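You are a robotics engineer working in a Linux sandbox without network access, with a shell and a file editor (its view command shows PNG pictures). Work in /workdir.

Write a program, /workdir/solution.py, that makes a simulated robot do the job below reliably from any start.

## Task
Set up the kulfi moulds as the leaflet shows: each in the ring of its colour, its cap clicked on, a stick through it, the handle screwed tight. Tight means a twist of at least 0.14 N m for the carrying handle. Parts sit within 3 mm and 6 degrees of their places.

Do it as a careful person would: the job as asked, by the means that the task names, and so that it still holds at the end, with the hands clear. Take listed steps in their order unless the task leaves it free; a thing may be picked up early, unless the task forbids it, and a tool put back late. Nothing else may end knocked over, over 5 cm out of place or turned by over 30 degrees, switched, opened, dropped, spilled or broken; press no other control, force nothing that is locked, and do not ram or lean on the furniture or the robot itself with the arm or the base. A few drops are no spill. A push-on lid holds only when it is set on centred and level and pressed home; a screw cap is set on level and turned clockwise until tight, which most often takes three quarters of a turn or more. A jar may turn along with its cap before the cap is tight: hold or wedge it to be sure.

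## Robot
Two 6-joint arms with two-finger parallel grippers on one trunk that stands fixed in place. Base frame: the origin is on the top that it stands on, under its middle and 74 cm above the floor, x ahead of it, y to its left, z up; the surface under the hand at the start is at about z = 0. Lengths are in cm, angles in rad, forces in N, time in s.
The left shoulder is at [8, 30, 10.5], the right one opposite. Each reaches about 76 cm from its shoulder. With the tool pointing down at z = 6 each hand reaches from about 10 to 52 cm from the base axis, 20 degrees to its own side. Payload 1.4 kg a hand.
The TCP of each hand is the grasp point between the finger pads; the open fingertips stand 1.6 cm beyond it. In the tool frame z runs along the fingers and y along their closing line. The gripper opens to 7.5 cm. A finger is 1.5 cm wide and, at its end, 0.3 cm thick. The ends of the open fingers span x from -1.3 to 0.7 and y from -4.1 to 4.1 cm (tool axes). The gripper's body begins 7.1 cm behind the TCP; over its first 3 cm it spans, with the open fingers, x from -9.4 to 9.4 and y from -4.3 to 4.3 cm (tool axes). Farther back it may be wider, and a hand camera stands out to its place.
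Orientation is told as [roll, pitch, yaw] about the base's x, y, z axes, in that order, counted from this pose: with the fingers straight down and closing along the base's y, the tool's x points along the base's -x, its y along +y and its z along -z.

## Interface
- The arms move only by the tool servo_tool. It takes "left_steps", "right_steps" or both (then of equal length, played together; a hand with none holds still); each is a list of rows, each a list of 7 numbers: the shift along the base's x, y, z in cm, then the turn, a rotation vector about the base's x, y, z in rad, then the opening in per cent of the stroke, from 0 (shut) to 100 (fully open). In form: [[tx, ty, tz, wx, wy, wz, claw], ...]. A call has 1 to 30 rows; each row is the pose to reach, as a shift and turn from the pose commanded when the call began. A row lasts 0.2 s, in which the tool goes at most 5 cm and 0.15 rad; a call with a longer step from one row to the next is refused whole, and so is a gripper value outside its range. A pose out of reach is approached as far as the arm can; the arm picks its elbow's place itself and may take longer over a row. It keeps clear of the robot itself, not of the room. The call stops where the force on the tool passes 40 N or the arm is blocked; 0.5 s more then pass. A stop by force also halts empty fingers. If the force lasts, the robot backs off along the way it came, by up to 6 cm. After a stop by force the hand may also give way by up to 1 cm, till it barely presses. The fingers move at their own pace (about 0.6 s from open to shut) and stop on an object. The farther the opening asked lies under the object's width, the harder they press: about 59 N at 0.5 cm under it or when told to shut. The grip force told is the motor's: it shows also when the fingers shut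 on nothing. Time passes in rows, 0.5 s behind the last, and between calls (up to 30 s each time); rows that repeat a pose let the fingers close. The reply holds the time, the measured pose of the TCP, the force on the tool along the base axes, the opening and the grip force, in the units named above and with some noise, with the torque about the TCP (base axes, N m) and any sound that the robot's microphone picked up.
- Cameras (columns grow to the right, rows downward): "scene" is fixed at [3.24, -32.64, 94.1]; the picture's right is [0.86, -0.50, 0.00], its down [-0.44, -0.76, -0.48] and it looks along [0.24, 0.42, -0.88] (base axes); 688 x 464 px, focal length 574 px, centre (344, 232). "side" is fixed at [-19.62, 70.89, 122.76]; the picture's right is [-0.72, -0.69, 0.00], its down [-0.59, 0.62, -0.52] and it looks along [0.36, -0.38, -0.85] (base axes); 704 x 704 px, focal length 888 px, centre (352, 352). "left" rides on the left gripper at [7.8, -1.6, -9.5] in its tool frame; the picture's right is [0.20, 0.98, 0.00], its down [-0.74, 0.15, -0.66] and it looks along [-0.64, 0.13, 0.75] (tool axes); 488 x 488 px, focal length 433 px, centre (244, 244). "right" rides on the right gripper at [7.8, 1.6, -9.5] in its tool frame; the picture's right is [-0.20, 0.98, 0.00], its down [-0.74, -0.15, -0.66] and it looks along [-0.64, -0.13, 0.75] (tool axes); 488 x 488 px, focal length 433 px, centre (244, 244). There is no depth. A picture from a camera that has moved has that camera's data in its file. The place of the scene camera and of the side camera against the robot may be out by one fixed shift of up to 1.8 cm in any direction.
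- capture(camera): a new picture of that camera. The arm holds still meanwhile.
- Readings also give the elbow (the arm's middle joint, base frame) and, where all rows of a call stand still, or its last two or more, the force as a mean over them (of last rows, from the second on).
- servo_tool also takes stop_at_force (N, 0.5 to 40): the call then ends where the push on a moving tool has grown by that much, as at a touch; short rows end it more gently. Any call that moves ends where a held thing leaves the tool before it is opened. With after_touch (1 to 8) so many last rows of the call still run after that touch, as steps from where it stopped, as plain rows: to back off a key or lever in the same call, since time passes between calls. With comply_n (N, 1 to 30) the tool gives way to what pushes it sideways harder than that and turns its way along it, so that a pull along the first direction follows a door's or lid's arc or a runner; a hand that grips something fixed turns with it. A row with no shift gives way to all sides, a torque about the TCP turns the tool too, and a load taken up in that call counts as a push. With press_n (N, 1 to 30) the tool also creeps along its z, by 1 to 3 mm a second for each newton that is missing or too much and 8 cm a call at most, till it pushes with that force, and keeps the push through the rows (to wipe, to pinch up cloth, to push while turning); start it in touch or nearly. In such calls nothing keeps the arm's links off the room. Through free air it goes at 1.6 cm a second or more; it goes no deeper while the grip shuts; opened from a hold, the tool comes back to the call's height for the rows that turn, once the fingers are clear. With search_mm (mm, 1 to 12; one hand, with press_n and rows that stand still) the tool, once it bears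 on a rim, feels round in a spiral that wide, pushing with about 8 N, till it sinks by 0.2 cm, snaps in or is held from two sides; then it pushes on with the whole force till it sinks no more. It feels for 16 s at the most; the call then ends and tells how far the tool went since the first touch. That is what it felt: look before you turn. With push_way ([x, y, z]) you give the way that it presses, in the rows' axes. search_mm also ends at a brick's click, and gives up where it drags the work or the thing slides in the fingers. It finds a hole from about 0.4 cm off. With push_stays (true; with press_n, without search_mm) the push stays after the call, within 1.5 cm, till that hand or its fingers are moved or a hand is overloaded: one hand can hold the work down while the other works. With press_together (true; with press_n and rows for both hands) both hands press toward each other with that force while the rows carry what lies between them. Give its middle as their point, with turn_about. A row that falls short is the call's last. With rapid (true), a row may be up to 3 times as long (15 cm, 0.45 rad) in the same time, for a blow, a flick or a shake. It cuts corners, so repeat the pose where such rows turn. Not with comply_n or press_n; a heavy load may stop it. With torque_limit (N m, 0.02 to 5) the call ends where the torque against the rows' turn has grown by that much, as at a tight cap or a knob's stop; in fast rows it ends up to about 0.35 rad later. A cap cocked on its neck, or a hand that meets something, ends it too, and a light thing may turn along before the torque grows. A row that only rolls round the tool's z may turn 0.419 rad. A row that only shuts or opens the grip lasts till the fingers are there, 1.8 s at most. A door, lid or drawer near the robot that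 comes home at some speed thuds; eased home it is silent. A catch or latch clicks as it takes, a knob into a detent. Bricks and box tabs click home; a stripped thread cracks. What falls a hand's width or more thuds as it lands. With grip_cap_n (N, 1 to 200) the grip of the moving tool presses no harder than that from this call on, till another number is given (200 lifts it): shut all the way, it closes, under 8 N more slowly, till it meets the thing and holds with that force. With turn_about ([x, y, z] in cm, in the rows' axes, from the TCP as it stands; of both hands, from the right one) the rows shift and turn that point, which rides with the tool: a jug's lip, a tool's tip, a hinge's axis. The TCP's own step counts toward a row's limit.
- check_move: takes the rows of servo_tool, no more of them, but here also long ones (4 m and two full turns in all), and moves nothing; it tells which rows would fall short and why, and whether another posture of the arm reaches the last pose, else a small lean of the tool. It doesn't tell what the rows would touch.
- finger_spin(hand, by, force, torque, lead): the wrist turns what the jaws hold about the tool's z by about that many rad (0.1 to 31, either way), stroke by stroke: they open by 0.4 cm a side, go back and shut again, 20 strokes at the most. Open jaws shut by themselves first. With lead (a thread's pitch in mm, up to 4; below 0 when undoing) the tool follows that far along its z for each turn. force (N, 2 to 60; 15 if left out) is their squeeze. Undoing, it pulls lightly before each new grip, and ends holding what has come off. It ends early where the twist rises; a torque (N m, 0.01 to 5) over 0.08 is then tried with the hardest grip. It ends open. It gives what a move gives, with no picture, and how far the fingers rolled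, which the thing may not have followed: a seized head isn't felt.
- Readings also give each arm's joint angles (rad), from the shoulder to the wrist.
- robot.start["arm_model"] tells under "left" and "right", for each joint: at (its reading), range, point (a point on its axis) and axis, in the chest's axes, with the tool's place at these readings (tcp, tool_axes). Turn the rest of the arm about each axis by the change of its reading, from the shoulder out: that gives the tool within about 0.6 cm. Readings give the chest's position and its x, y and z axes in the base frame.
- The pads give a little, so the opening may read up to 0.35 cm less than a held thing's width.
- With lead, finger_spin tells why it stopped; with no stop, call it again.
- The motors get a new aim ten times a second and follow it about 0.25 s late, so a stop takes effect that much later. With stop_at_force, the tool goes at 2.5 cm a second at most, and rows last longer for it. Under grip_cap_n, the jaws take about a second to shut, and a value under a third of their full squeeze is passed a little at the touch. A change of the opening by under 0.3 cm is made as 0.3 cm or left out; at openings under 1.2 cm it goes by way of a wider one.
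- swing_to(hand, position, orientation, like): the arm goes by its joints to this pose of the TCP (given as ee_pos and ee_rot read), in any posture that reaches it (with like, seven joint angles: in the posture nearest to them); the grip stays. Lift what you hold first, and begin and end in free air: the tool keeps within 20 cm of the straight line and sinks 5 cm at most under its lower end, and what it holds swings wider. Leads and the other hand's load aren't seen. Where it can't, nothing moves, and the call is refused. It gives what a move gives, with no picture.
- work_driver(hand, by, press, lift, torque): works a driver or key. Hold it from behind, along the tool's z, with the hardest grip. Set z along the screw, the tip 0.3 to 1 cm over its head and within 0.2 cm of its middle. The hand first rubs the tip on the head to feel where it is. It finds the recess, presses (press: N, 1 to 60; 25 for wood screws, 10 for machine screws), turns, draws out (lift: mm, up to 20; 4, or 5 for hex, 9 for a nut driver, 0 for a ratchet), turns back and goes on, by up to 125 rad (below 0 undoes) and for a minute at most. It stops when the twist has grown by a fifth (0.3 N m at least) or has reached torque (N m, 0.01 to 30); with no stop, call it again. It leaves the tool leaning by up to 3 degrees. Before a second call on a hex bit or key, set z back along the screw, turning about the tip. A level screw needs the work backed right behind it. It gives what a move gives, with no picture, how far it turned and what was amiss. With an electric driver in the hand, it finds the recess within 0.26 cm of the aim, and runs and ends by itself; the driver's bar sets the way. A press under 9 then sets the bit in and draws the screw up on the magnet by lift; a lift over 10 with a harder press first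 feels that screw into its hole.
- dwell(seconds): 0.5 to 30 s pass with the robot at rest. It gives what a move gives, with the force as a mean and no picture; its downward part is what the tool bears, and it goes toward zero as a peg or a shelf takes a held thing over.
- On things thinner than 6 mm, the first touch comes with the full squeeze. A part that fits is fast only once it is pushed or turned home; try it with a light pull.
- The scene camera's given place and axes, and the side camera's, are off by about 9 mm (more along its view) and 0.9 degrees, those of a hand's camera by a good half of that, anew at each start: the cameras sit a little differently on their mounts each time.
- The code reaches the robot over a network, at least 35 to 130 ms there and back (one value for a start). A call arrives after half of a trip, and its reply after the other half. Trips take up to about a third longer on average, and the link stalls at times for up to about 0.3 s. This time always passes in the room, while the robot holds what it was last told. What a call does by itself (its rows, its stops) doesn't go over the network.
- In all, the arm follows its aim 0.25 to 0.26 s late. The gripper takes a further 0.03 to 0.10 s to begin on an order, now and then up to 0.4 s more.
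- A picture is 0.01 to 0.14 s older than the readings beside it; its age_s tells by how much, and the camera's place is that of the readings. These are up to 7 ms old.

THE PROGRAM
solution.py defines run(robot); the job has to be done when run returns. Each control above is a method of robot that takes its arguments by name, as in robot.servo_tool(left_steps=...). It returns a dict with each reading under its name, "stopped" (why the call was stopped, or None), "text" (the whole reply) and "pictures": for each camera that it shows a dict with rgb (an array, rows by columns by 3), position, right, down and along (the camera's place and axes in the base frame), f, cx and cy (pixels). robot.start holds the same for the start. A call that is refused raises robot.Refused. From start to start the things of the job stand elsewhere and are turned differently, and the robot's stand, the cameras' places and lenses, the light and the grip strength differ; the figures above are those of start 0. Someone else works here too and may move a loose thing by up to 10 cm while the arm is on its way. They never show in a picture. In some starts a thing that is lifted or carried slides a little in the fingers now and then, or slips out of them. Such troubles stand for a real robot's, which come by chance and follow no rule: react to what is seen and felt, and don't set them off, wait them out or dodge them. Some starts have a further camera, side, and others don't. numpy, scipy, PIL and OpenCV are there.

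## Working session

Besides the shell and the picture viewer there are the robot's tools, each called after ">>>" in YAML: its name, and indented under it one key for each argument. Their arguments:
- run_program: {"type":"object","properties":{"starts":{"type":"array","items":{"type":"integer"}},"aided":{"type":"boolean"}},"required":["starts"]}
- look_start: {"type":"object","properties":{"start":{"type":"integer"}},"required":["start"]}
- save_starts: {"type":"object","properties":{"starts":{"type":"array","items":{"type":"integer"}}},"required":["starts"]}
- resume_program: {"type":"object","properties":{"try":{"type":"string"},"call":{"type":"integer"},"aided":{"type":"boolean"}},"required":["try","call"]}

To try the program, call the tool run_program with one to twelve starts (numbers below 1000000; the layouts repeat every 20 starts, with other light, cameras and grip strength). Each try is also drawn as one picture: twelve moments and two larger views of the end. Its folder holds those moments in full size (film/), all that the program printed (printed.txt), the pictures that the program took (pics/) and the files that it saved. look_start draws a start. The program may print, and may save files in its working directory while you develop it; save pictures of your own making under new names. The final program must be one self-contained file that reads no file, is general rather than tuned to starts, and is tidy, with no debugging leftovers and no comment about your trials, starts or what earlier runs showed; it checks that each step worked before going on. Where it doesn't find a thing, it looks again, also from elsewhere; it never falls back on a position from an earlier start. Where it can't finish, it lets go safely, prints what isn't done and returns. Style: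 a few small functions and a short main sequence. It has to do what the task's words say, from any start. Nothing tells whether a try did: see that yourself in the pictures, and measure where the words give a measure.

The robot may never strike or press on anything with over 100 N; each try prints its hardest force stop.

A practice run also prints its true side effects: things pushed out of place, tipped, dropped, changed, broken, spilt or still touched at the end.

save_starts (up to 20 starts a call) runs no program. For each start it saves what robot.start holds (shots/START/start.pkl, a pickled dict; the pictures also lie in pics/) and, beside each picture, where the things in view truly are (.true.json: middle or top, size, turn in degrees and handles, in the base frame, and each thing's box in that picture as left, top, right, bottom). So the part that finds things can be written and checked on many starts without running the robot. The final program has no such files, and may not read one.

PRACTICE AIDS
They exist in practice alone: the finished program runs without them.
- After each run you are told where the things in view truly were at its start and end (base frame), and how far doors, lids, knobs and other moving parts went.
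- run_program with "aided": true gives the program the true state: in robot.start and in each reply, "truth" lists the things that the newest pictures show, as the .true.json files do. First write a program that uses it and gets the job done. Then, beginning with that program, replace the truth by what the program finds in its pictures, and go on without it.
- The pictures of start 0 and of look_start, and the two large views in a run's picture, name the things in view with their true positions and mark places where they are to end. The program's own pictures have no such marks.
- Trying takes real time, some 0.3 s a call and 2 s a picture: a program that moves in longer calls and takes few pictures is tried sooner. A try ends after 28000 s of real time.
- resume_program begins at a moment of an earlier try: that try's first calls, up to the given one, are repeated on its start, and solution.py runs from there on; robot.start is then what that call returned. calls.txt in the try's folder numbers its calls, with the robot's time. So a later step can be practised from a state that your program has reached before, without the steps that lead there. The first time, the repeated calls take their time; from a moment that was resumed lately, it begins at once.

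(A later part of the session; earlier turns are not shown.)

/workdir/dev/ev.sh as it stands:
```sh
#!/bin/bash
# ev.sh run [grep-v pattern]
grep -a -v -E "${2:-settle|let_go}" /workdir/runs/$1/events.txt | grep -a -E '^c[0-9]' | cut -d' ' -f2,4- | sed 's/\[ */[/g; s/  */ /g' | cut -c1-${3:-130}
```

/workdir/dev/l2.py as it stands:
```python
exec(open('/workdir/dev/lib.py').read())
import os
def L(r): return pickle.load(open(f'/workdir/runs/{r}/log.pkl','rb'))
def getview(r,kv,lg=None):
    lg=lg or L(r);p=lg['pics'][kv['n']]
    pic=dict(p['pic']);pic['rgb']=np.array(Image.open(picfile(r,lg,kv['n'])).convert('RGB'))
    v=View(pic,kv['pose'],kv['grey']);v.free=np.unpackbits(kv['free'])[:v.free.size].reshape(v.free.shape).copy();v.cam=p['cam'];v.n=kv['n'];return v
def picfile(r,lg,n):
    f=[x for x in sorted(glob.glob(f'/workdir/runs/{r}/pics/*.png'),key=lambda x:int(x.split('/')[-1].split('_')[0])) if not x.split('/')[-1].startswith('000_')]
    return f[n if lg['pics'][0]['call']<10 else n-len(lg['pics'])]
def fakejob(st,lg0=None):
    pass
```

```bash
cd /workdir; dev/ev.sh 029_start22 "settle|let_go|head pan" | awk '/MOVE.*stick/{f=1} f' | grep -v -E "fit \? stand" | head -120
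```

```text
p112 MOVE 18 call 644 pink stick left 2.2 False 0.2
p113 fit STICK_IN_HOLDER wood f0.86 s0.40 n84 [0.05 -0.82 -0.1 ] [-0.3 0.1 0. ]
p113 search pink stick 1 0.32 
p113 fit STICK_IN_HOLDER wood f0.86 s0.41 n84 [0.05 -0.83 -0.1 ] [-0.3 0.1 0. ]
p113 FAILED the pink stick isn't where it was
p118 MOVE 19 call 649 pink stick right 2.5 False 0.2
p119 fit STICK_IN_HOLDER wood f0.99 s0.84 n78 [0.16 -0.08 -0.27] [-0.5 0.3 -0. ]
p119 .spot pink stick 
p120 fit STICK_IN_HOLDER wood f0.99 s0.92 n77 [0.23 0.23 -0.09] [-0.3 0.3 -0. ]
p120 .spot pink stick 
p120 .take pink stick right cost 2.5 tilt 44 w 0.48 held [-0.56 0. 5.53]
p121 fit STICK wood f0.99 s0.86 n28 [-0.08 -0.03 -0. ] [-0.1 -0.5 0.1]
p121 fit CAP pink f0.99 s0.75 n89 [-0.06 -0.03 0. ] [-0.8 1.7 0. ]
p121 .find_seat [0.99 0.7 0.65 1.09 -0.14 0.33] tilt 37
p121 .watch [-19.36 16.72 6.77]
p122 fit CAP pink f0.99 s0.76 n84 [-0.02 -0.02 0. ] [-0.2 0.2 0. ]
p123 fit CAP pink f0.99 s0.84 n113 [0.07 0.04 0. ] [-0.8 -0.5 -0. ]
p123 fit STICK wood f0.95 s0.81 n44 [0.17 0.08 -0.59] [0.1 -3. -0.1]
p123 fit STICK wood f0.95 s0.81 n44 [0.17 0.08 -0.59] [0.1 -3. -0.1]
p123 miss [-0.48 -0.27] 1.62 [1.92 -2.08]
p124 fit CAP pink f0.99 s0.77 n93 [-0.02 -0.01 0. ] [0.1 0.2 0. ]
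p125 fit CAP pink f0.99 s0.81 n112 [0.08 0.07 0. ] [-0.6 -0.5 0. ]
p125 fit STICK wood f0.98 s0.82 n55 [0.01 -0.01 -0.04] [-0. 0.6 0. ]
p125 fit STICK wood f0.98 s0.82 n55 [0.01 -0.01 -0.04] [-0. 0.6 0. ]
p125 miss [-0.29 0.19] 0.95 [-0.34 0.36]
p126 fit CAP pink f0.99 s0.78 n89 [-0.01 -0.02 0. ] [-0.1 -0.3 -0. ]
p127 fit CAP pink f0.99 s0.81 n113 [0.1 0.09 0. ] [-0.5 -0.3 -0. ]
p127 fit STICK wood f0.98 s0.85 n55 [0.01 -0.05 -0.04] [0. 0.5 -0. ]
p127 fit STICK wood f0.98 s0.85 n55 [0.01 -0.05 -0.04] [0. 0.5 -0. ]
p127 miss [-0.05 0.07] 1.07 [-0.88 0.22]
p127 ready [0.01 0.02 11.08] [-1.2 -1.7 -0.7]
p127 dipped [0.11 0.15 10.02] [-2.3 -1. -0.9]
p127 enter [-0.21 -0.19 7.82] [1.9 4. 1.9]
p127 stick [-0.07 -0.1 7.37] [2.2 5. 1.8]
p127 MOVE 20 call 706 blue stick right 2.1 False 0.1
p128 fit STICK_IN_HOLDER wood f0.99 s0.81 n80 [0.62 0.57 -0.18] [-0.4 0.1 0. ]
p128 .spot blue stick 
p129 fit STICK_IN_HOLDER wood f0.97 s0.83 n78 [-0.23 -0.01 0.1 ] [-0.7 0.3 -0.1]
p129 .spot blue stick 
p129 .take blue stick right cost 2.1 tilt 36 w 0.48 held [-0.54 0. 5.98]
p130 fit STICK wood f0.99 s0.92 n34 [0.54 -0.04 0.06] [0.1 -0.8 -0. ]
p130 fit CAP blue f0.98 s0.75 n87 [-0.01 -0.01 -0. ] [-0.1 0.4 0. ]
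p130 .find_seat [1.09 0.46 1.05 0.89 0.01 0.11] tilt 38
p130 .watch [-25.95 11.75 13.99]
p131 fit CAP blue f0.99 s0.73 n86 [0.01 0. -0. ] [0.2 0. -0. ]
p132 fit CAP blue f0.99 s0.86 n127 [0.01 0.01 0.01] [-0.7 -1.4 -0. ]
p132 fit STICK wood f0.92 s0.86 n64 [0.3 0.07 -0.77] [-0. -0.6 0. ]
p132 fit STICK wood f0.92 s0.86 n64 [0.3 0.07 -0.77] [-0. -0.6 0. ]
p132 miss [-0.55 -0.93] 1.42 [-0.2 -0.28]
p133 fit CAP blue f0.98 s0.67 n82 [0.01 0.01 -0.02] [-0.3 -0.2 -0. ]
p134 fit CAP blue f0.99 s0.81 n104 [-0.1 0.15 0.01] [-0.8 -1.8 -0. ]
p134 fit STICK wood f0.95 s0.77 n63 [-0.16 0.04 -0.3 ] [0. 0.3 -0. ]
p134 fit STICK wood f0.95 s0.77 n63 [-0.16 0.04 -0.3 ] [0. 0.3 -0. ]
p134 miss [-0.06 0.02] -0.17 [0.48 1.16]
p134 ready [0.01 0.13 11.21] [1.8 4. 1.8]
p134 dipped [0.03 0.16 9.77] [-2. -3. -0.5]
p134 enter [-0.08 -0.05 7.86] [3.4 5.2 2.2]
p134 stick [-0.02 -0.12 7.06] [1.9 5.9 2.3]
p134 MOVE 21 call 749 green stick right 2.0 False 0.1
p135 fit STICK_IN_HOLDER wood f0.99 s0.76 n80 [0.53 -0.04 -0.06] [-0.6 0.4 -0. ]
p135 .spot green stick 
p136 fit STICK_IN_HOLDER wood f0.98 s0.76 n76 [-0.09 0.16 0.02] [-0.6 0.4 -0. ]
p136 .spot green stick 
p136 .take green stick right cost 2.0 tilt 36 w 0.51 held [-0.46 0. 6.19]
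p137 fit STICK wood f0.99 s0.83 n32 [0.01 0.04 -0.08] [-0.7 -1.5 0.6]
p137 fit CAP green f0.66 s0.70 n99 [-0.04 -0.05 0. ] [-0.9 0.6 0. ]
p137 .find_seat [0.92 0.24 1.35 0.82 -0.11 0.25] tilt 38
p137 .watch [-21.89 21.16 8.56]
p138 fit CAP green f0.40 s0.00 n0 [0. 0. 0.] [0. 0. 0.]
p139 fit CAP green f0.94 s0.67 n123 [-0.28 -0.24 0. ] [1.2 -1.7 0. ]
p139 fit STICK wood f0.62 s0.59 n70 [0.68 -0.1 -0.32] [1.4 -3.6 -0.9]
p139 fit STICK wood f0.62 s0.59 n70 [0.68 -0.1 -0.32] [1.4 -3.6 -0.9]
p139 miss [0.98 1.57] 2.58 [5.03 -7.47]
p140 fit CAP green f0.65 s0.30 n78 [-0.07 -0.24 -0. ] [0.2 0.2 -0. ]
p141 fit CAP green f0.74 s0.42 n123 [0.21 -0.93 0. ] [0.2 0.3 -0. ]
p141 fit STICK wood f0.60 s0.62 n80 [1.14 0.03 -0.23] [0.4 4.3 -0.3]
p141 fit STICK wood f0.60 s0.62 n80 [1.14 0.03 -0.23] [0.4 4.3 -0.3]
p141 miss [-1.4 -0.6] 0.53 [-2.39 3.58]
p142 fit CAP green f0.61 s0.37 n52 [-0.36 0.03 -0. ] [-0.5 0.1 0. ]
p143 fit CAP green f0.80 s0.33 n117 [-0.6 0.1 -0. ] [-0.1 -0.4 0. ]
p143 fit STICK wood f0.56 s0.61 n78 [-0.14 -0.12 -0.07] [0.5 3.4 -0.4]
p143 fit STICK wood f0.56 s0.61 n78 [-0.14 -0.12 -0.07] [0.5 3.4 -0.4]
p143 miss [-0.17 -0.3 ] 0.11 [-2.92 3.25]
p144 fit CAP green f0.37 s0.39 n30 [-0.07 -0.4 -0. ] [0.4 -0.1 -0. ]
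p145 fit CAP green f0.81 s0.36 n123 [-0.45 0. 0. ] [-0.7 -0.3 0. ]
p145 fit STICK wood f0.61 s0.58 n80 [0.4 0. -0.37] [-0. 3.4 0. ]
p145 fit STICK wood f0.61 s0.58 n80 [0.4 0. -0.37] [-0. 3.4 0. ]
p145 miss [-0.4 -0.78] 0.79 [-2.58 2.48]
p146 fit CAP green f0.40 s0.30 n25 [0.09 -0.25 0. ] [0. -0. -0.]
p147 fit CAP green f0.76 s0.42 n117 [0.38 -1.08 0. ] [0.1 -0.3 0. ]
p147 fit STICK wood f0.60 s0.61 n74 [0.57 -0.03 -0.25] [0.2 3.6 -0.2]
p147 fit STICK wood f0.60 s0.61 n74 [0.57 -0.03 -0.25] [0.2 3.6 -0.2]
p147 miss [-0.31 -0.13] 0.19 [-1.7 1.71]
p147 ready [-0.12 -0.16 10.99] [1.2 1.7 1.8]
p147 dipped [0.15 0.07 10.16] [-2.4 -2. 1.5]
p147 enter [0.87 0.65 9.7 ] [3. 2.5 3.6]
p148 fit CAP green f0.40 s0.00 n0 [0. 0. 0.] [0. 0. 0.]
p149 fit CAP green f0.75 s0.45 n123 [0.29 -1.01 -0. ] [0.5 -0.4 -0. ]
p149 fit STICK wood f0.59 s0.49 n76 [-0.43 -0.12 -0.49] [0.4 5.6 -0.5]
p149 fit STICK wood f0.59 s0.49 n76 [-0.43 -0.12 -0.49] [0.4 5.6 -0.5]
p149 fit STICK wood f0.52 s0.42 n80 [-0.25 -0.13 -1.2 ] [0.5 0.4 -0.2]
p149 fit STICK wood f0.52 s0.42 n80 [-0.25 -0.13 -1.2 ] [0.5 0.4 -0.2]
p149 fit STICK wood f0.53 s0.48 n72 [-0.7 -0.2 -0.9] [1.3 2.5 -1. ]
p149 fit STICK wood f0.53 s0.48 n72 [-0.7 -0.2 -0.9] [1.3 2.5 -1. ]
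p149 fit STICK wood f0.55 s0.58 n80 [0.55 -0.25 1.15] [0.7 0.4 -0.8]
p149 fit STICK wood f0.55 s0.58 n80 [0.55 -0.25 1.15] [0.7 0.4 -0.8]
p149 fit STICK wood f0.66 s0.66 n69 [0.29 0.05 -1.08] [-0.1 11.3 0.4]
p149 fit STICK wood f0.66 s0.66 n69 [0.29 0.05 -1.08] [-0.1 11.3 0.4]
p149 fit STICK wood f0.78 s0.70 n67 [-0.06 0.03 0.32] [-0.2 6.1 0.7]
p149 fit STICK wood f0.78 s0.70 n67 [-0.06 0.03 0.32] [-0.2 6.1 0.7]
p149 miss [-2.36 -2.05] 2.15 [-20.62 24.15]
p149 FAILED the green stick has turned in the fingers
p150 fit STICK wood f0.99 s0.80 n26 [0.14 0.11 -0.22] [-0. -1.2 0. ]
p150 fit CAP green f0.98 s0.27 n67 [-1.06 -0.67 -0. ] [-0.2 -0.1 0. ]
p150 .find_seat [0.75 0.29 1.23 0.94 0.34 -0.3 ] tilt 38
p150 .watch [-24.55 6.98 6.97]
p151 fit CAP green f0.40 s0.00 n0 [0. 0. 0.] [0. 0. 0.]
p152 fit CAP green f0.99 s0.64 n122 [-0.57 -0.23 0.01] [1.2 -2.8 0. ]
p152 fit STICK wood f0.99 s0.86 n55 [0.05 0.1 -0.98] [-0.1 10.3 1.3]
p152 fit STICK wood f0.99 s0.86 n55 [0.05 0.1 -0.98] [-0.1 10.3 1.3]
```

```bash
cd /workdir; python3 dev/vm.py 0.85 4 029_start22 113 137m 138m 139m 140 141 147 152
```

```text
(no output)
```

View /workdir/v/m.png

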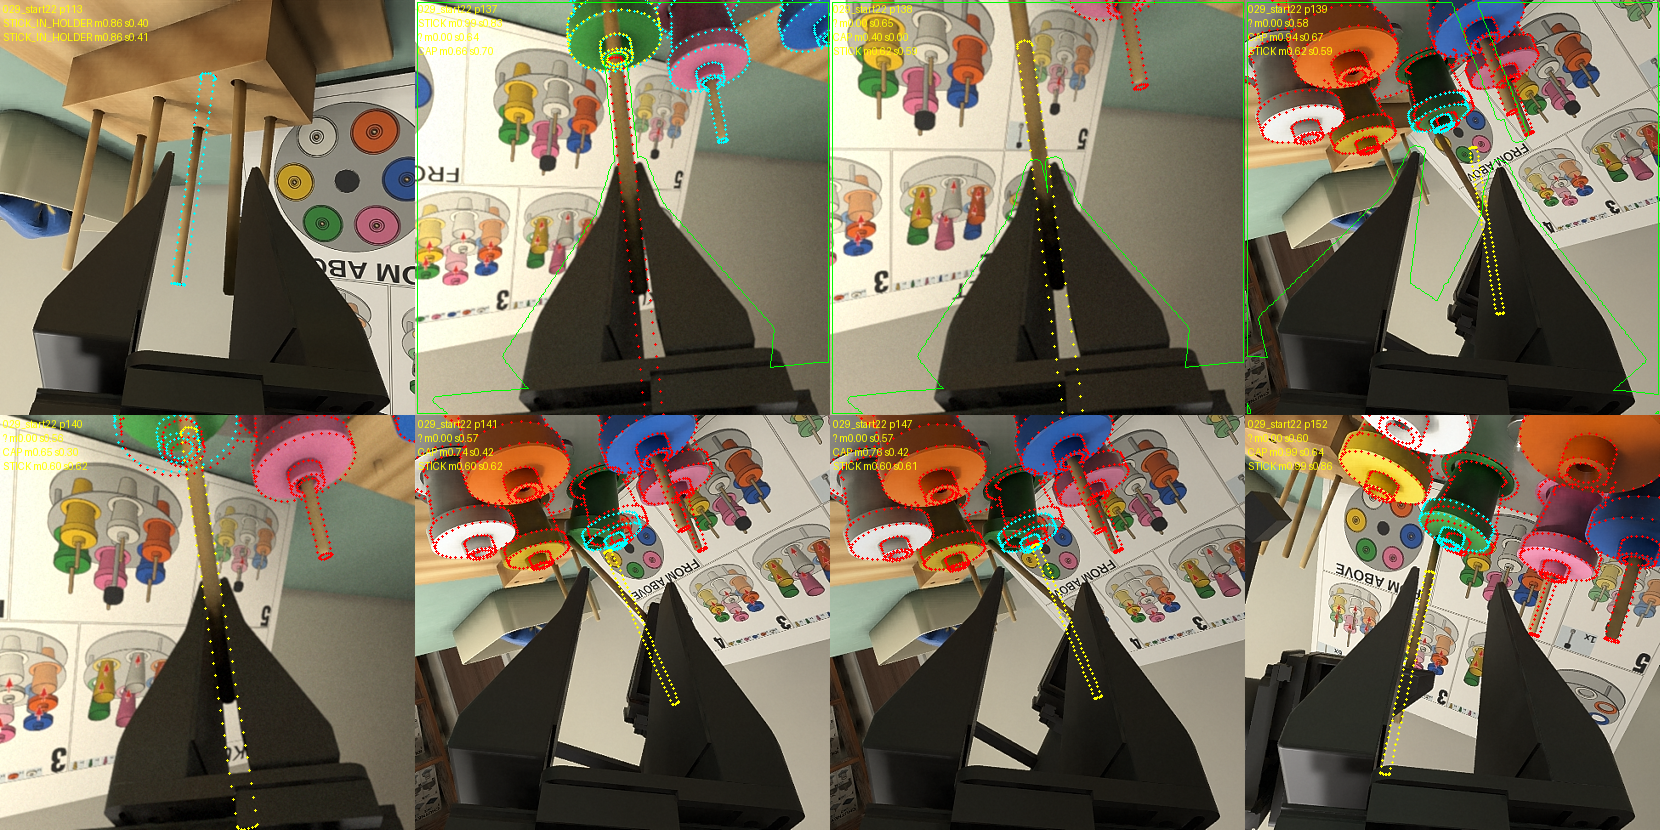

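```bash
cd /workdir; dev/ev.sh 029_start27 "settle|let_go|head pan" | awk '/MOVE.*stick/{f=1} f' | grep -v -E "fit \? stand|fit CAP|spot" | uniq | head -90
```

```text
p116 MOVE 19 call 588 green stick left 2.1 False 0.2
p117 fit STICK_IN_HOLDER wood f0.99 s0.90 n78 [0.35 -0.16 -0.27] [0.4 0.7 -0. ]
p118 fit STICK_IN_HOLDER wood f0.99 s0.91 n78 [0.01 -0.01 0.03] [0.3 0.4 -0. ]
p118 .take green stick left cost 2.1 tilt 36 w 0.47 held [-0.21 0. 6.17]
p119 fit STICK wood f0.98 s0.88 n32 [-0.06 0.11 0.02] [-0. -0.2 0. ]
p119 .find_seat [-0.05 -0.57 2.03 1.09 -0.36 0.57] tilt 39
p119 .watch [-15.69 -20.13 7.23]
p121 fit STICK wood f0.99 s0.82 n63 [0.13 -0.1 -0.67] [0.2 -1.3 -0.2]
p121 miss [-0.49 0.27] 1.42 [-0.62 -0.11]
p123 fit STICK wood f0.97 s0.80 n64 [0.03 -0. -0. ] [0.1 0. -0.1]
p123 miss [0.01 0.07] 0.63 [-1.29 -0.55]
p123 ready [-0.12 0. 10.74] [-0.5 -0.4 -0.6]
p123 dipped [-0.05 0.13 9.83] [0. -0.5 0. ]
p123 enter [0.06 0.01 8.89] [3.2 1.5 1.8]
p123 stick [-0.15 0.02 7.52] [0.5 0.5 1. ]
p123 MOVE 20 call 628 yellow stick left 1.2 False 0.2
p124 fit STICK_IN_HOLDER wood f0.99 s0.78 n84 [0.06 -0.7 -0.47] [1. 1.1 0.1]
p125 fit STICK_IN_HOLDER wood f0.99 s0.74 n84 [-0.04 0.09 0.13] [0.4 -0. -0.4]
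p125 .take yellow stick left cost 1.2 tilt 28 w 0.5 held [-0.65 0. 6.54]
p126 fit STICK wood f0.99 s0.88 n33 [0.11 0.08 -0.17] [-0.1 -1.7 0.1]
p126 .find_seat [-0.46 -0.19 1.75 1.07 0.08 -0.06] tilt 29
p126 .watch [-11.29 -23.08 7.29]
p128 fit STICK wood f0.99 s0.78 n62 [0.28 -0.07 -0.72] [0.4 3. -0.2]
p128 miss [-0.43 0.22] 1.36 [0.4 3.29]
p130 fit STICK wood f0.99 s0.80 n62 [-0.05 0. 0.07] [-0.1 -0.2 0. ]
p130 miss [0.01 -0.01] 0.53 [0.11 0.21]
p130 ready [0.01 -0.01 11.13] [1.4 -0.5 0.7]
p130 dipped [-0.18 0.08 9.91] [0.3 0. 0.4]
p130 enter [0.04 0.01 8.66] [2.7 -1.2 1.2]
p130 stick [-0.05 -0.08 7.48] [1.6 -0.9 -0.3]
p130 MOVE 21 call 663 pink stick left 2.0 False 0.1
p131 fit STICK_IN_HOLDER wood f0.99 s0.90 n78 [-0.13 -0.01 0.01] [0.7 1. -0. ]
p132 fit STICK_IN_HOLDER wood f0.99 s0.85 n78 [0.1 0.16 0.02] [0.4 0.9 0.2]
p132 .take pink stick left cost 2.0 tilt 34 w 0.47 held [-0.37 0. 6.02]
p133 fit STICK wood f0.99 s0.87 n32 [-0.07 0.06 0.15] [0.3 0.6 -0.2]
p133 .find_seat [-0.35 -0.54 1.96 1.24 -0.14 0.34] tilt 28
p133 .watch [-15.74 -20.21 7.09]
p135 fit STICK wood f0.97 s0.79 n62 [-0.02 -0.01 -0.25] [-0.5 -2.9 0.3]
p135 miss [-0.11 0.16] 1.37 [-1.13 -1.98]
p137 fit STICK wood f0.97 s0.83 n61 [0.02 -0.02 -0.03] [-0.1 -0. 0.1]
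p137 miss [-0.01 -0.09] 1.04 [-0.16 -0.19]
p137 ready [0.04 0.02 10.84] [-0.2 -1.1 -1. ]
p137 dipped [0.06 0.04 9.97] [0.9 1. -0.5]
p137 enter [0.15 0.09 8.77] [0.4 -1.5 1.4]
p137 stick [0.17 -0.04 7.49] [1.7 0.7 1.7]
p137 MOVE 22 call 702 white stick left 0.9 False 0.1
p138 fit STICK_IN_HOLDER wood f0.99 s0.74 n84 [0.02 -0.08 0.01] [0.7 0.8 -0. ]
p139 fit STICK_IN_HOLDER wood f0.99 s0.74 n84 [-0.03 0.17 0.08] [0.9 0.4 -0.3]
p139 .take white stick left cost 0.9 tilt 29 w 0.47 held [0.11 0. 7.15]
p140 fit STICK wood f0.95 s0.78 n38 [-0.1 0.14 0.15] [-0. 2.4 0. ]
p140 .find_seat [-0.35 -0.02 1.57 1.31 -0.43 1.01] tilt 30
p140 .watch [-24.21 -8.76 6.88]
p142 fit STICK wood f0.98 s0.79 n71 [0.13 -0.06 -0.46] [-0.1 -1.6 0.1]
p142 miss [-0.07 0.33] 1.52 [-1.16 -0.19]
p144 fit STICK wood f0.99 s0.79 n69 [-0.03 -0.01 -0.25] [0.2 -0.1 -0.1]
p144 miss [-0.01 0.1 ] 1.05 [-0.09 0.61]
p144 ready [-0.16 0.09 10.92] [-2.8 1.6 -1.8]
p144 dipped [0.18 -0.09 9.8 ] [-0.9 2.2 -1.6]
p144 enter [0.06 0.03 8.59] [2.4 -0.6 2.4]
p144 stick [-0.07 -0.02 7.54] [2. -0.9 0.8]
p144 MOVE 23 call 740 blue stick right 0.7 False 0.1
p145 fit STICK_IN_HOLDER wood f0.99 s0.73 n83 [0.18 0.12 -0.26] [-0.1 1.5 -0. ]
p146 fit STICK_IN_HOLDER wood f0.99 s0.80 n83 [-0.15 0.02 0.14] [-0.1 1.3 0. ]
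p146 .take blue stick right cost 0.7 tilt 26 w 0.5 held [-0.45 0. 6.68]
p147 fit STICK wood f0.99 s0.93 n33 [-0.22 0.08 -0.02] [-0.1 -0.1 0. ]
p147 .find_seat [1.19 0.38 1.11 1.14 0.04 -0.05] tilt 30
p147 FAILED the left hand can't get a view of the blue stick
p148 fit STICK wood f0.99 s0.93 n32 [0.02 0.04 -0.01] [-0.1 0.1 0.1]
p148 .find_seat [1.19 0.36 1.14 1.14 0.04 -0.05] tilt 29
p148 FAILED the left hand can't get a view of the blue stick
p149 fit STICK wood f0.99 s0.94 n32 [-0.01 -0. -0.04] [0. -0. -0.]
p149 .find_seat [1.19 0.35 1.16 1.12 0.04 -0.05] tilt 29
p149 FAILED the left hand can't get a view of the blue stick
p150 fit STICK wood f0.99 s0.74 n32 [-0.01 -0.07 0.07] [0.1 0.2 -0. ]
p150 MOVE 24 call 769 blue stick right 0.6 False 0.1
p151 fit STICK_IN_HOLDER wood f0.99 s0.85 n84 [0.19 0.02 -0.22] [-0.6 1.9 0. ]
p152 fit STICK_IN_HOLDER wood f0.99 s0.87 n84 [-0.14 0.03 0.06] [-0.2 0.9 -0.1]
p152 .take blue stick right cost 0.6 tilt 28 w 0.47 held [-0.28 0. 7.13]
p153 fit STICK wood f0.99 s0.92 n35 [-0.3 0.09 -0.11] [-0.1 -0.6 0. ]
p153 .find_seat [1.23 0.37 1.1 1.15 -0.06 0.14] tilt 31
p153 FAILED the left hand can't get a view of the blue stick
p154 fit STICK wood f0.99 s0.89 n36 [0.01 0.03 -0.18] [-0.1 -2. 0.1]
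p154 .find_seat [1.23 0.37 1.11 1.14 -0.07 0.14] tilt 30
p154 FAILED the left hand can't get a view of the blue stick
p155 fit STICK wood f0.99 s0.92 n36 [0.04 0. -0.13] [0.1 -0.5 -0. ]
p155 .find_seat [1.23 0.43 1.04 1.2 -0.07 0.14] tilt 28
p155 FAILED the left hand can't get a view of the blue stick
p156 fit STICK wood f0.99 s0.74 n35 [-0.02 -0.01 0.04] [0.1 0.2 -0.1]
p156 MOVE 25 call 801 blue stick left 0.9 False 0.1
p157 fit STICK_IN_HOLDER wood f0.72 s0.15 n84 [0.69 -0.36 -0.03] [-0.4 1.2 0.1]
```

```bash
cd /workdir; grep -a -E "MOVE|FAILED|cpu" runs/029_start26/events.txt | cut -c1-120; echo;  grep -a -E "MOVE|FAILED|cpu" runs/029_start33/events.txt | cut -c1-150
```

```text
c73 p28 t202 MOVE 0 call 73 pink mould left 0.6 False 0.1
c99 p32 t244 MOVE 1 call 99 blue mould left 0.6 False 0.1
c130 p36 t283 MOVE 2 call 130 green mould left 0.8 False 0.1
c166 p41 t330 MOVE 3 call 166 orange mould left 5.8 [14.    7.21  1.13] 1.1
c183 p44 t361 MOVE 4 call 183 orange mould right 4.2 False 0.1
c214 p48 t417 MOVE 5 call 214 white mould left 8.1 [12.4  60.81  1.13] 1.6
c231 p51 t457 MOVE 6 call 231 white mould left 2.7 False 0.0
c266 p57 t509 MOVE 7 call 266 yellow mould left 7.0 [30.   45.21  2.03] 1.5
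c284 p60 t545 MOVE 8 call 284 yellow mould left 3.0 False 0.0
c333 p71 t625 MOVE 10 call 333 handle left 3.8 [32.   46.86  0.9 ] 0.8
c349 p74 t662 MOVE 11 call 349 white cap left 2.8 False 0.3
c376 p79 t698 MOVE 12 call 376 orange cap left 2.9 False 0.2
c404 p83 t734 MOVE 13 call 404 pink cap left 3.5 False 0.1
c433 p87 t775 MOVE 14 call 433 yellow cap right 5.4 False 0.1
c549 p104 t915 FAILED the yellow cap doesn't go in
c648 p118 t1020 FAILED the yellow cap doesn't go in
c727 p129 t1115 FAILED the yellow cap doesn't go in
c735 p130 t1128 MOVE 15 call 735 yellow cap right 6.4 False 0.1
c854 p148 t1263 FAILED the yellow cap doesn't go in
c933 p158 t1361 FAILED the yellow cap doesn't go in
c975 p163 t1409 MOVE 16 call 975 blue cap right 5.7 [14.    6.81  0.  ] 1.7
c995 p166 t1446 MOVE 17 call 995 blue cap left 2.3 False 0.1
c1037 p172 t1508 MOVE 18 call 1037 green cap right 4.1 [14.    6.81  0.  ] 0.9
c1061 p177 t1552 MOVE 19 call 1061 green cap left 3.9 False 0.1
c1119 p188 t1650 MOVE 21 call 1119 pink stick left 2.0 False 0.1
c1159 p197 t1716 MOVE 22 call 1159 blue stick left 2.4 False 0.1
c1196 p202 t1774 MOVE 23 call 1196 green stick right 1.4 False 0.1
c1235 p209 t1832 MOVE 24 call 1235 orange stick right 1.7 False 0.1
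c1267 p214 t1888 MOVE 25 call 1267 yellow stick right 1.0 False 0.1
c1310 p223 t1949 MOVE 26 call 1310 white stick right 0.6 False 0.0
c1364 p236 t2032 MOVE 28 call 1364 handle left 2.5 False 0.0
c1506 p255 t2300 cpu 110 MB 274

c74 p27 t207 MOVE 0 call 74 pink mould left 0.6 False 0.2
c100 p31 t249 MOVE 1 call 100 yellow mould left 0.6 False 0.2
c133 p35 t293 MOVE 2 call 133 blue mould left 0.6 False 0.1
c160 p39 t328 MOVE 3 call 160 white mould left 0.7 False 0.1
c190 p43 t371 MOVE 4 call 190 green mould left 1.6 False 0.1
c215 p47 t409 MOVE 5 call 215 orange mould left 1.7 False 0.0
c253 p54 t465 MOVE 7 call 253 handle left 2.5 [16.05 59.11  0.95] 1.3
c269 p57 t499 MOVE 8 call 269 blue cap left 2.7 False 0.4
c296 p61 t543 MOVE 9 call 296 orange cap left 2.7 False 0.3
c325 p66 t583 MOVE 10 call 325 white cap left 4.4 False 0.2
c339 p68 t604 FAILED the left hand hasn't got the white cap
c339 p68 t604 FAILED the left hand hasn't got the white cap
c366 p78 t660 MOVE 11 call 342 yellow cap right 5.6 False 0.2
c375 p81 t676 FAILED the yellow cap can't be put there as it is held
c376 p81 t678 FAILED the yellow cap can't be put there as it is held
c377 p81 t679 FAILED the yellow cap can't be put there as it is held
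c385 p82 t691 MOVE 12 call 385 yellow cap left 3.0 False 0.2
c415 p88 t747 MOVE 13 call 415 green cap left 5.9 False 0.2
c457 p93 t814 MOVE 14 call 457 pink cap left 6.2 False 0.1
c500 p99 t868 MOVE 15 call 500 white cap left 6.2 False 0.1
c525 p104 t900 FAILED the white cap has turned in the fingers
c570 p113 t961 MOVE 17 call 570 green stick left 2.0 False 0.2
c611 p120 t1026 MOVE 18 call 611 pink stick left 1.1 False 0.2
c647 p129 t1082 MOVE 19 call 647 blue stick left 2.0 False 0.1
c676 p134 t1135 MOVE 20 call 676 orange stick left 1.0 False 0.1
c728 p145 t1208 MOVE 21 call 728 white stick left 0.9 False 0.1
c765 p152 t1264 MOVE 22 call 765 yellow stick left 0.6 False 0.0
c769 p153 t1275 FAILED the yellow stick can't be taken as planned
c769 p153 t1275 MOVE 23 call 769 yellow stick right 9.2 False 0.0
c772 p153 t1291 FAILED the right arm was stopped: stopped in row 27 (right hand): the force on the tool passed its limit at 40 N (the readings are fro
c772 p153 t1291 MOVE 24 call 772 yellow stick right 12.2 False 0.0
c774 p154 t1292 FAILED the yellow stick isn't where it was
c796 p163 t1338 MOVE 25 call 774 yellow stick right 1.2 False 0.0
c845 p174 t1418 MOVE 27 call 845 handle left 2.2 False 0.0
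c997 p201 t1701 cpu 87 MB 263
```

```bash
cd /workdir; dev/ev.sh 029_start26 "let_go|head pan" | awk '/MOVE 14/{f=1} /MOVE 16/{f=0} f' | grep -v -E "fit \? stand|spot" | uniq | head -60; echo ...;  dev/ev.sh 029_start26 "let_go|head pan" | awk '/MOVE 14/{f=1} /MOVE 16/{f=0} f' | grep -v -E "fit \? stand|spot" | uniq | tail -24
```

```text
p87 MOVE 14 call 433 yellow cap right 5.4 False 0.1
p88 fit CAP yellow f0.58 s0.84 n122 [0.14 -0.2 0.2 ] [0.7 0.7 0.6]
p89 fit CAP yellow f0.78 s0.87 n121 [0.14 -0.04 -0.1 ] [-0.2 -0.3 -0.2]
p89 .settle [0.06 0.09 0.15 -0.09 -0.33 0.06] [0.6 -0.1 1.1]
p89 .take yellow cap right cost 5.4 tilt 10 w 5.0 held [-0.11 0. 1.6 ]
p90 fit CAP yellow f0.93 s0.75 n106 [-0.15 0.01 -0.01] [-0. 0.7 -0. ]
p90 fit Mould.top yellow f0.40 s0.70 n20 [0.28 0.02 -0. ] [0.1 0.2 -0. ]
p90 .find_seat [1.05 0.53 1.14 1.42 -0.21 -1.93] tilt 12
p90 .settle [0.02 0.04 -0.05 0.18 0.23 -0.17] [1.7 2. 1.4]
p91 fit CAP yellow f0.87 s0.81 n106 [-0.04 -0.02 -0. ] [0.2 0.1 0. ]
p91 fit Mould.top yellow f0.40 s0.56 n45 [0.19 -0.01 0. ] [0.3 0.5 -0. ]
p91 miss [-0.59 -0.03] 1.26 [1.53 -3.92]
p91 .settle [0.02 -0.04 -0.13 0.09 0.11 -0.3 ] [-1.6 -3. -0.5]
p92 fit CAP yellow f0.95 s0.79 n106 [0.04 0. 0.02] [-0.2 -0.1 -0. ]
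p92 fit Mould.top yellow f0.88 s0.60 n42 [0.17 0.03 -0. ] [0.7 0.7 -0. ]
p92 miss [-0.14 0.24] 2.01 [-2.26 0.96]
p92 .settle [0.05 -0.06 0.1 2.67 -0.84 0.79] [-1.3 -1.3 -0.5]
p93 fit CAP yellow f0.94 s0.76 n106 [0.02 0.03 0.01] [-0.1 0.2 -0. ]
p93 fit Mould.top yellow f0.40 s0.74 n25 [-0.16 -0. -0. ] [0.2 0.2 -0. ]
p93 miss [-0.19 -0.01] 1.39 [-1.98 -0.3 ]
p93 .settle [-0.01 0.04 0.17 2.15 0.72 0.7 ] [-2.1 -3. -1.3]
p94 fit CAP yellow f0.94 s0.80 n106 [-0.04 -0.03 -0.03] [0. -0. 0.]
p94 fit Mould.top yellow f0.91 s0.37 n47 [0.52 0.54 -0. ] [0.4 0. -0. ]
p94 miss [-0.09 -0.01] 1.45 [-1.9 -1.43]
p94 ready [-0.1 -0.22 9.91] [-2.2 -3.7 -0.9]
p94 dipped [0.01 -0.1 9.67] [-1.6 -1.7 5. ]
p94 enter [0.01 -0.1 9.67] [-1.6 -1.7 5. ]
p94 .settle [0.02 -0. 0.15 0.1 -0.17 0.18] [1.9 4.3 1.3]
p95 fit CAP yellow f0.92 s0.79 n106 [-0.03 0.01 0.01] [0. -1.2 0. ]
p95 fit Mould.top yellow f0.80 s0.41 n39 [-0.03 -0.38 -0. ] [-0.5 0.7 0. ]
p95 miss [0.13 0.15] 1.54 [-1.14 4.01]
p95 .settle [0.01 0.03 -0.04 -0.19 -0.21 -0.31] [1.4 2.5 1.5]
p96 fit CAP yellow f0.87 s0.80 n106 [0. -0.02 0.05] [0.2 0.1 0. ]
p96 fit Mould.top yellow f0.40 s0.38 n38 [0.45 0.45 -0. ] [1. 0.7 -0. ]
p96 miss [0.2 -0.13] 1.71 [0.06 0.41]
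p96 .settle [-0.01 0. 0.03 -0.4 -0.74 -0.38] [0.9 2. -0.3]
p97 fit CAP yellow f0.87 s0.79 n106 [0.01 -0.02 -0.04] [-0. 0. -0.]
p97 fit Mould.top yellow f0.78 s0.47 n48 [0.54 0.31 0. ] [-0.1 0.1 0. ]
p97 miss [-0.28 -0.12] 1.24 [2.32 -2.44]
p97 .settle [0. 0.04 0.13 0.55 -0.1 0.25] [-3. -3.2 -1.6]
p98 fit CAP yellow f0.94 s0.79 n106 [-0.01 0.04 -0.02] [-0. -0.1 -0. ]
p98 fit Mould.top yellow f0.91 s0.40 n46 [0.55 0.4 -0. ] [0.4 -0.3 -0. ]
p98 miss [-0.05 0.03] 1.59 [-0.64 0.92]
p98 ready [-0.01 0.05 10.15] [-0.5 -1.5 -0.7]
p98 dipped [0.17 -0.11 9.55] [-3.1 -1.6 3.8]
p98 enter [0.17 -0.11 9.55] [-3.1 -1.6 3.8]
p98 .settle [0.01 -0.03 -0.1 0.32 -1.01 -0.06] [1.6 3.2 0.5]
p99 fit CAP yellow f0.84 s0.78 n106 [-0.02 0.01 -0.05] [0.6 -3.6 0.2]
p99 fit Mould.top yellow f0.40 s0.79 n25 [-0.13 -0.12 -0. ] [0.2 -0.4 -0. ]
p99 miss [-0.14 0.04] 1.65 [0.87 3.69]
p99 .settle [-0.08 -0.13 -0.14 -0.49 0.07 -0.06] [1.9 3.9 1.2]
p100 fit CAP yellow f0.70 s0.82 n108 [-0.01 -0.02 0.05] [0.1 0.1 0. ]
p100 fit Mould.top yellow f0.40 s0.46 n33 [0.63 0.24 -0. ] [-0.1 -0.5 -0. ]
p100 miss [0.28 0.03] 1.71 [0.46 0.28]
p100 .settle [-0.08 -0.13 -0.07 -0.88 -0.83 -0.3 ] [2.3 3.7 1.6]
p101 fit CAP yellow f0.77 s0.77 n108 [-0.03 -0.04 -0.05] [0.1 -0.2 0. ]
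p101 fit Mould.top yellow f0.40 s0.99 n9 [-0.04 0.06 0. ] [0. 0. -0.]
p101 miss [0.28 0.26] 1.96 [-0.79 3.99]
p101 .settle [0.04 0.08 -0.08 -0.05 0.32 -0.19] [0.5 1.5 -0.5]
p102 fit CAP yellow f0.60 s0.83 n108 [0.05 0.02 0.04] [-0. 0.2 -0. ]
...
p160 miss [-0.28 0.04] 1.07 [-1.09 -0.99]
p160 .settle [0. -0.02 0.21 1.5 1.38 0.71] [2.4 0.6 -0.2]
p161 fit CAP yellow f0.70 s0.83 n71 [0.01 0.03 -0.02] [-0.1 0.1 -0.1]
p161 fit Mould.top yellow f0.40 s0.00 n0 [0. 0. 0.] [0. 0. 0.]
p161 miss [-0.02 0.01] 1.37 [-1.29 -1.58]
p161 ready [-0.08 -0. 10.03] [-1.2 0.5 0.1]
p161 dipped [-0.16 0.31 9.48] [-2.9 -2.4 3.8]
p161 enter [-0.16 0.31 9.48] [-2.9 -2.4 3.8]
p161 .settle [-0.2 -0.09 0.46 1.42 0.52 -0.06] [3.2 1.5 0.6]
p162 fit CAP yellow f0.73 s0.83 n71 [-0. -0.02 0.02] [-0.1 -0.2 -0.1]
p162 fit Mould.top yellow f0.40 s0.00 n0 [0. 0. 0.] [0. 0. 0.]
p162 miss [0.16 0.08] 1.09 [-1.1 -1.47]
p162 .settle [-0.01 0.05 0.1 1.57 0.87 0.43] [3.4 2.1 -0.6]
p163 fit CAP yellow f0.63 s0.78 n71 [-0.02 -0.01 0.02] [0.1 0.1 0.1]
p163 fit Mould.top yellow f0.40 s0.00 n0 [0. 0. 0.] [0. 0. 0.]
p163 miss [0.03 -0.02] 1.54 [-1.85 -0.88]
p163 ready [-0.06 0.02 9.86] [-1.9 -0.4 0.7]
p163 dipped [-0.51 0.15 9.14] [-2.9 -1.7 0.8]
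p163 enter [-0.51 0.15 9.14] [-2.9 -1.7 0.8]
p163 press [-0.35 0.04 8.73] [-2.9 -0.9 7. ]
p163 press [-0.28 0.02 8.54] [-0.2 0.7 10.8]
p163 press [-0.28 -0.02 8.4 ] [0. 0.6 15.2]
p163 ## None ['heard: snap']
p163 press [-0.31 -0.03 8.19] [-1.4 -0.6 21. ]
```

```bash
cd /workdir; dev/ev.sh 029_start33 "let_go|head pan" 200 | awk '/MOVE 10/{f=1} /MOVE 12/{f=0} /MOVE 15/{f=1} /MOVE 17/{f=0} /MOVE 22/{f=1} /MOVE 25/{f=0} f' | grep -v -E "fit \? stand|spot|inspect|press" | uniq | head -80
```

```text
p66 MOVE 10 call 325 white cap left 4.4 False 0.2
p67 fit CAP white f0.96 s0.86 n125 [0.02 0.35 0.46] [0.5 -1. 0.3]
p68 fit CAP white f0.97 s0.83 n125 [-0.11 -0.18 0.01] [0. -0.2 0.1]
p68 .settle [-1.09 1.14 -1.82 3.24 3.56 0.07] [0.5 0.8 7.6]
p68 FAILED the left hand hasn't got the white cap
p78 search white cap 10 0.77 
p78 MOVE 11 call 342 yellow cap right 5.6 False 0.2
p79 fit CAP yellow f0.93 s0.79 n110 [0.01 -0.31 -0.04] [0.1 -0.3 -0.1]
p80 fit CAP yellow f0.93 s0.81 n126 [0.02 0.06 -0.02] [0.4 -0. 0.2]
p80 .settle [0.04 -0.06 0.07 0.37 -0.03 -0.15] [0.8 -0.8 2.1]
p80 .take yellow cap right cost 5.6 tilt 31 w 4.96 held [-0.69 0. 1.47]
p81 fit CAP yellow f0.80 s0.46 n100 [0.11 -0.04 -0.38] [-0.4 1. 0.2]
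p81 fit CAP yellow f0.85 s0.39 n100 [0.23 -0.05 -0.32] [0. 3.2 0. ]
p81 fit CAP yellow f0.80 s0.59 n103 [0.23 -0.07 -0.01] [-1.6 9.6 0.5]
p81 fit CAP yellow f0.79 s0.46 n100 [0.11 -0.05 -0.39] [-0.4 1.1 0.2]
p81 fit CAP yellow f0.87 s0.47 n96 [-0.25 -0.06 -0.14] [-1.1 -7. 0.5]
p81 fit CAP yellow f0.91 s0.42 n93 [-0.36 -0.11 -0.5 ] [0.1 0.6 -0.1]
p81 fit Mould.top yellow f0.76 s0.79 n69 [0.09 0.05 0. ] [1.2 -1.7 0. ]
p81 .find_seat [1.1 0.83 0.58 1.4 -0.01 0.05] tilt 20
p81 FAILED the yellow cap can't be put there as it is held
p82 fit CAP yellow f0.76 s0.86 n102 [0.1 0.12 0.05] [-2.6 2.6 0.9]
p82 .settle [-0. -0.02 0.15 0.58 -0.04 -0.29] [1.4 0.3 0.8]
p99 MOVE 15 call 500 white cap left 6.2 False 0.1
p100 fit CAP white f0.96 s0.83 n124 [-0.24 0.02 0.16] [-0.3 -0.3 0. ]
p101 fit CAP white f0.94 s0.80 n124 [0.07 0. -0.02] [-0.1 -0.3 0. ]
p101 .settle [0.04 0.03 0.12 -0.03 0.2 -0.11] [0.5 1.2 1.8]
p101 .take white cap left cost 6.2 tilt 20 w 5.03 held [-0.59 0. 1.53]
p102 fit CAP white f0.94 s0.78 n103 [0.03 -0.13 0.05] [-0.1 0.1 0. ]
p102 fit Mould.top white f0.78 s0.58 n67 [0.22 -0.11 0. ] [0.4 -0.5 0. ]
p102 .find_seat [-0.7 -0.5 2.13 1.12 0. 0.04] tilt 20
p102 .settle [0.04 0.03 -0.08 0.35 0.18 0.38] [1.1 0.1 2.2]
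p103 fit CAP white f0.93 s0.80 n103 [-0.03 0.02 0.01] [0.1 -0.2 -0. ]
p103 fit Mould.top white f0.61 s0.51 n63 [-0.01 0.04 -0. ] [0.2 -0.3 -0. ]
p103 miss [-0.03 0.1 ] 1.73 [-1.11 0.41]
p103 ready [0.01 -0.02 9.79] [-0.7 1.8 3.3]
p103 dipped [0.2 -0.28 9.29] [-2.1 3.9 11. ]
p103 enter [0.2 -0.28 9.29] [-2.1 3.9 11. ]
p103 .settle [-0. 0.01 0.04 1.07 -0.8 0.37] [-0.2 -0.9 1.5]
p104 fit CAP white f0.91 s0.70 n97 [0.13 -0.01 -0.11] [-0.2 12.7 0.1]
p104 fit Mould.top white f0.64 s0.69 n65 [-0.12 -0. -0.01] [-1.3 0.8 -0. ]
p104 miss [0.04 -0.18] 1.26 [8.61 8.81]
p104 FAILED the white cap has turned in the fingers
p105 fit CAP white f0.94 s0.74 n97 [-0.02 -0.06 0.03] [0.2 0.9 -0.1]
p105 fit Mould.top white f0.89 s0.55 n90 [-0.17 0.16 -0. ] [0.8 0.2 0. ]
p105 .find_seat [-0.49 -0.6 2.22 1.03 -0.38 0.69] tilt 33
p105 .settle [-0.02 0.07 -0.04 0.82 0.46 -0.05] [-0.4 -1.1 1.5]
p106 fit CAP white f0.91 s0.73 n97 [-0.03 0.04 -0. ] [-0.2 -0.8 0.1]
p106 fit Mould.top white f0.73 s0.67 n68 [-0.03 0.14 -0. ] [0.2 -0.1 0. ]
p106 miss [0.25 -0.4 ] 1.43 [-2.06 -1.6 ]
p106 .settle [-0.02 -0.02 0.34 0.71 0.56 0.04] [0.5 0.1 0.8]
p107 fit CAP white f0.91 s0.75 n97 [0.09 -0.01 -0.05] [0.3 0.8 -0.2]
p107 fit Mould.top white f0.73 s0.64 n57 [0.08 -0.03 -0. ] [0.1 -0.3 0. ]
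p107 miss [-0.01 0.2 ] 1.18 [-1.03 -1.18]
p107 .settle [-0. -0. -0.19 1.69 1.39 -0.09] [0.3 0.6 0.9]
p108 fit CAP white f0.91 s0.75 n97 [-0.04 0.02 0.04] [-0. -0.3 0. ]
p108 fit Mould.top white f0.76 s0.69 n72 [-0.09 0.04 -0. ] [0.4 0.7 -0. ]
p108 miss [0.02 -0.02] 1.79 [-2.32 -1.45]
p108 .settle [-0.02 0.05 0.2 -0.01 -0.9 0.43] [-0.2 -0.1 -1.9]
p109 fit CAP white f0.90 s0.75 n97 [0.02 -0.04 -0. ] [0.1 0.1 -0.1]
p109 fit Mould.top white f0.71 s0.74 n61 [-0.01 0.03 -0.01] [-0.3 -0.2 -0. ]
p109 miss [-0. -0.07] 1.29 [0.35 0.49]
p109 ready [0.04 -0.01 9.65] [-1.1 -0.1 -1.7]
p109 dipped [0.1 0.08 8.83] [-1.1 -0.1 0.4]
p109 enter [0.1 0.08 8.83] [-1.1 -0.1 0.4]
p109 ## None ['heard: snap']
p113 fit CAP pink f0.99 s0.73 n512 [-0.08 -0.06 0.19] [0.9 -0.7 0. ]
p113 fit CAP blue f0.99 s0.81 n510 [0.01 -0.04 0.01] [0.2 -0.3 0. ]
p113 fit CAP orange f0.99 s0.83 n468 [-0. -0. 0.07] [0.5 -0.1 0. ]
p113 fit CAP white f0.68 s0.78 n266 [-0.05 0.11 0.08] [1.2 -0.2 0. ]
p113 fit CAP yellow f0.83 s0.76 n285 [-0.07 0.04 0.09] [1.1 0.5 -0. ]
p113 fit CAP green f0.84 s0.64 n473 [-0.05 -0.08 0.15] [0.6 -1.5 -0. ]
p152 MOVE 22 call 765 yellow stick left 0.6 False 0.0
p153 fit STICK_IN_HOLDER wood f0.56 s0.36 n83 [-0.53 -0.41 -0.29] [-0.1 0.5 0. ]
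p153 search yellow stick 1 0.5 
p153 fit STICK_IN_HOLDER wood f0.99 s0.62 n57 [-0.05 -0.73 -0.2 ] [2.7 2.3 -1.2]
p153 FAILED the yellow stick can't be taken as planned
p153 MOVE 23 call 769 yellow stick right 9.2 False 0.0
p153 ## stopped in row 27 (right hand): the force on the tool passed its limit at 40 N (the readings are from after the stop); the commanded pose is now the measured one ['stops so far: 1, the hardest
p153 FAILED the right arm was stopped: stopped in row 27 (right hand): the force on the tool passed its limit at 40 N (the readings are from after the stop); the commanded pose is now the measured one
p153 MOVE 24 call 772 yellow stick right 12.2 False 0.0
```

```bash
cd /workdir; python3 dev/vm.py 0.8 4 029_start26 90 91 94 98 161 029_start33 68 81 153; grep -a "row 27" runs/029_start33/events.txt | cut -c1-600 | head -1
```

```text
c772 p153 t1291 ## stopped in row 27 (right hand): the force on the tool passed its limit at 40 N (the readings are from after the stop); the commanded pose is now the measured one ['stops so far: 1, the hardest at 40 N', 'stopped in row 27 (right hand): the force on the tool passed its limit at 40 N (the readings are from after the stop); the commanded pose is now the measured one']
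```

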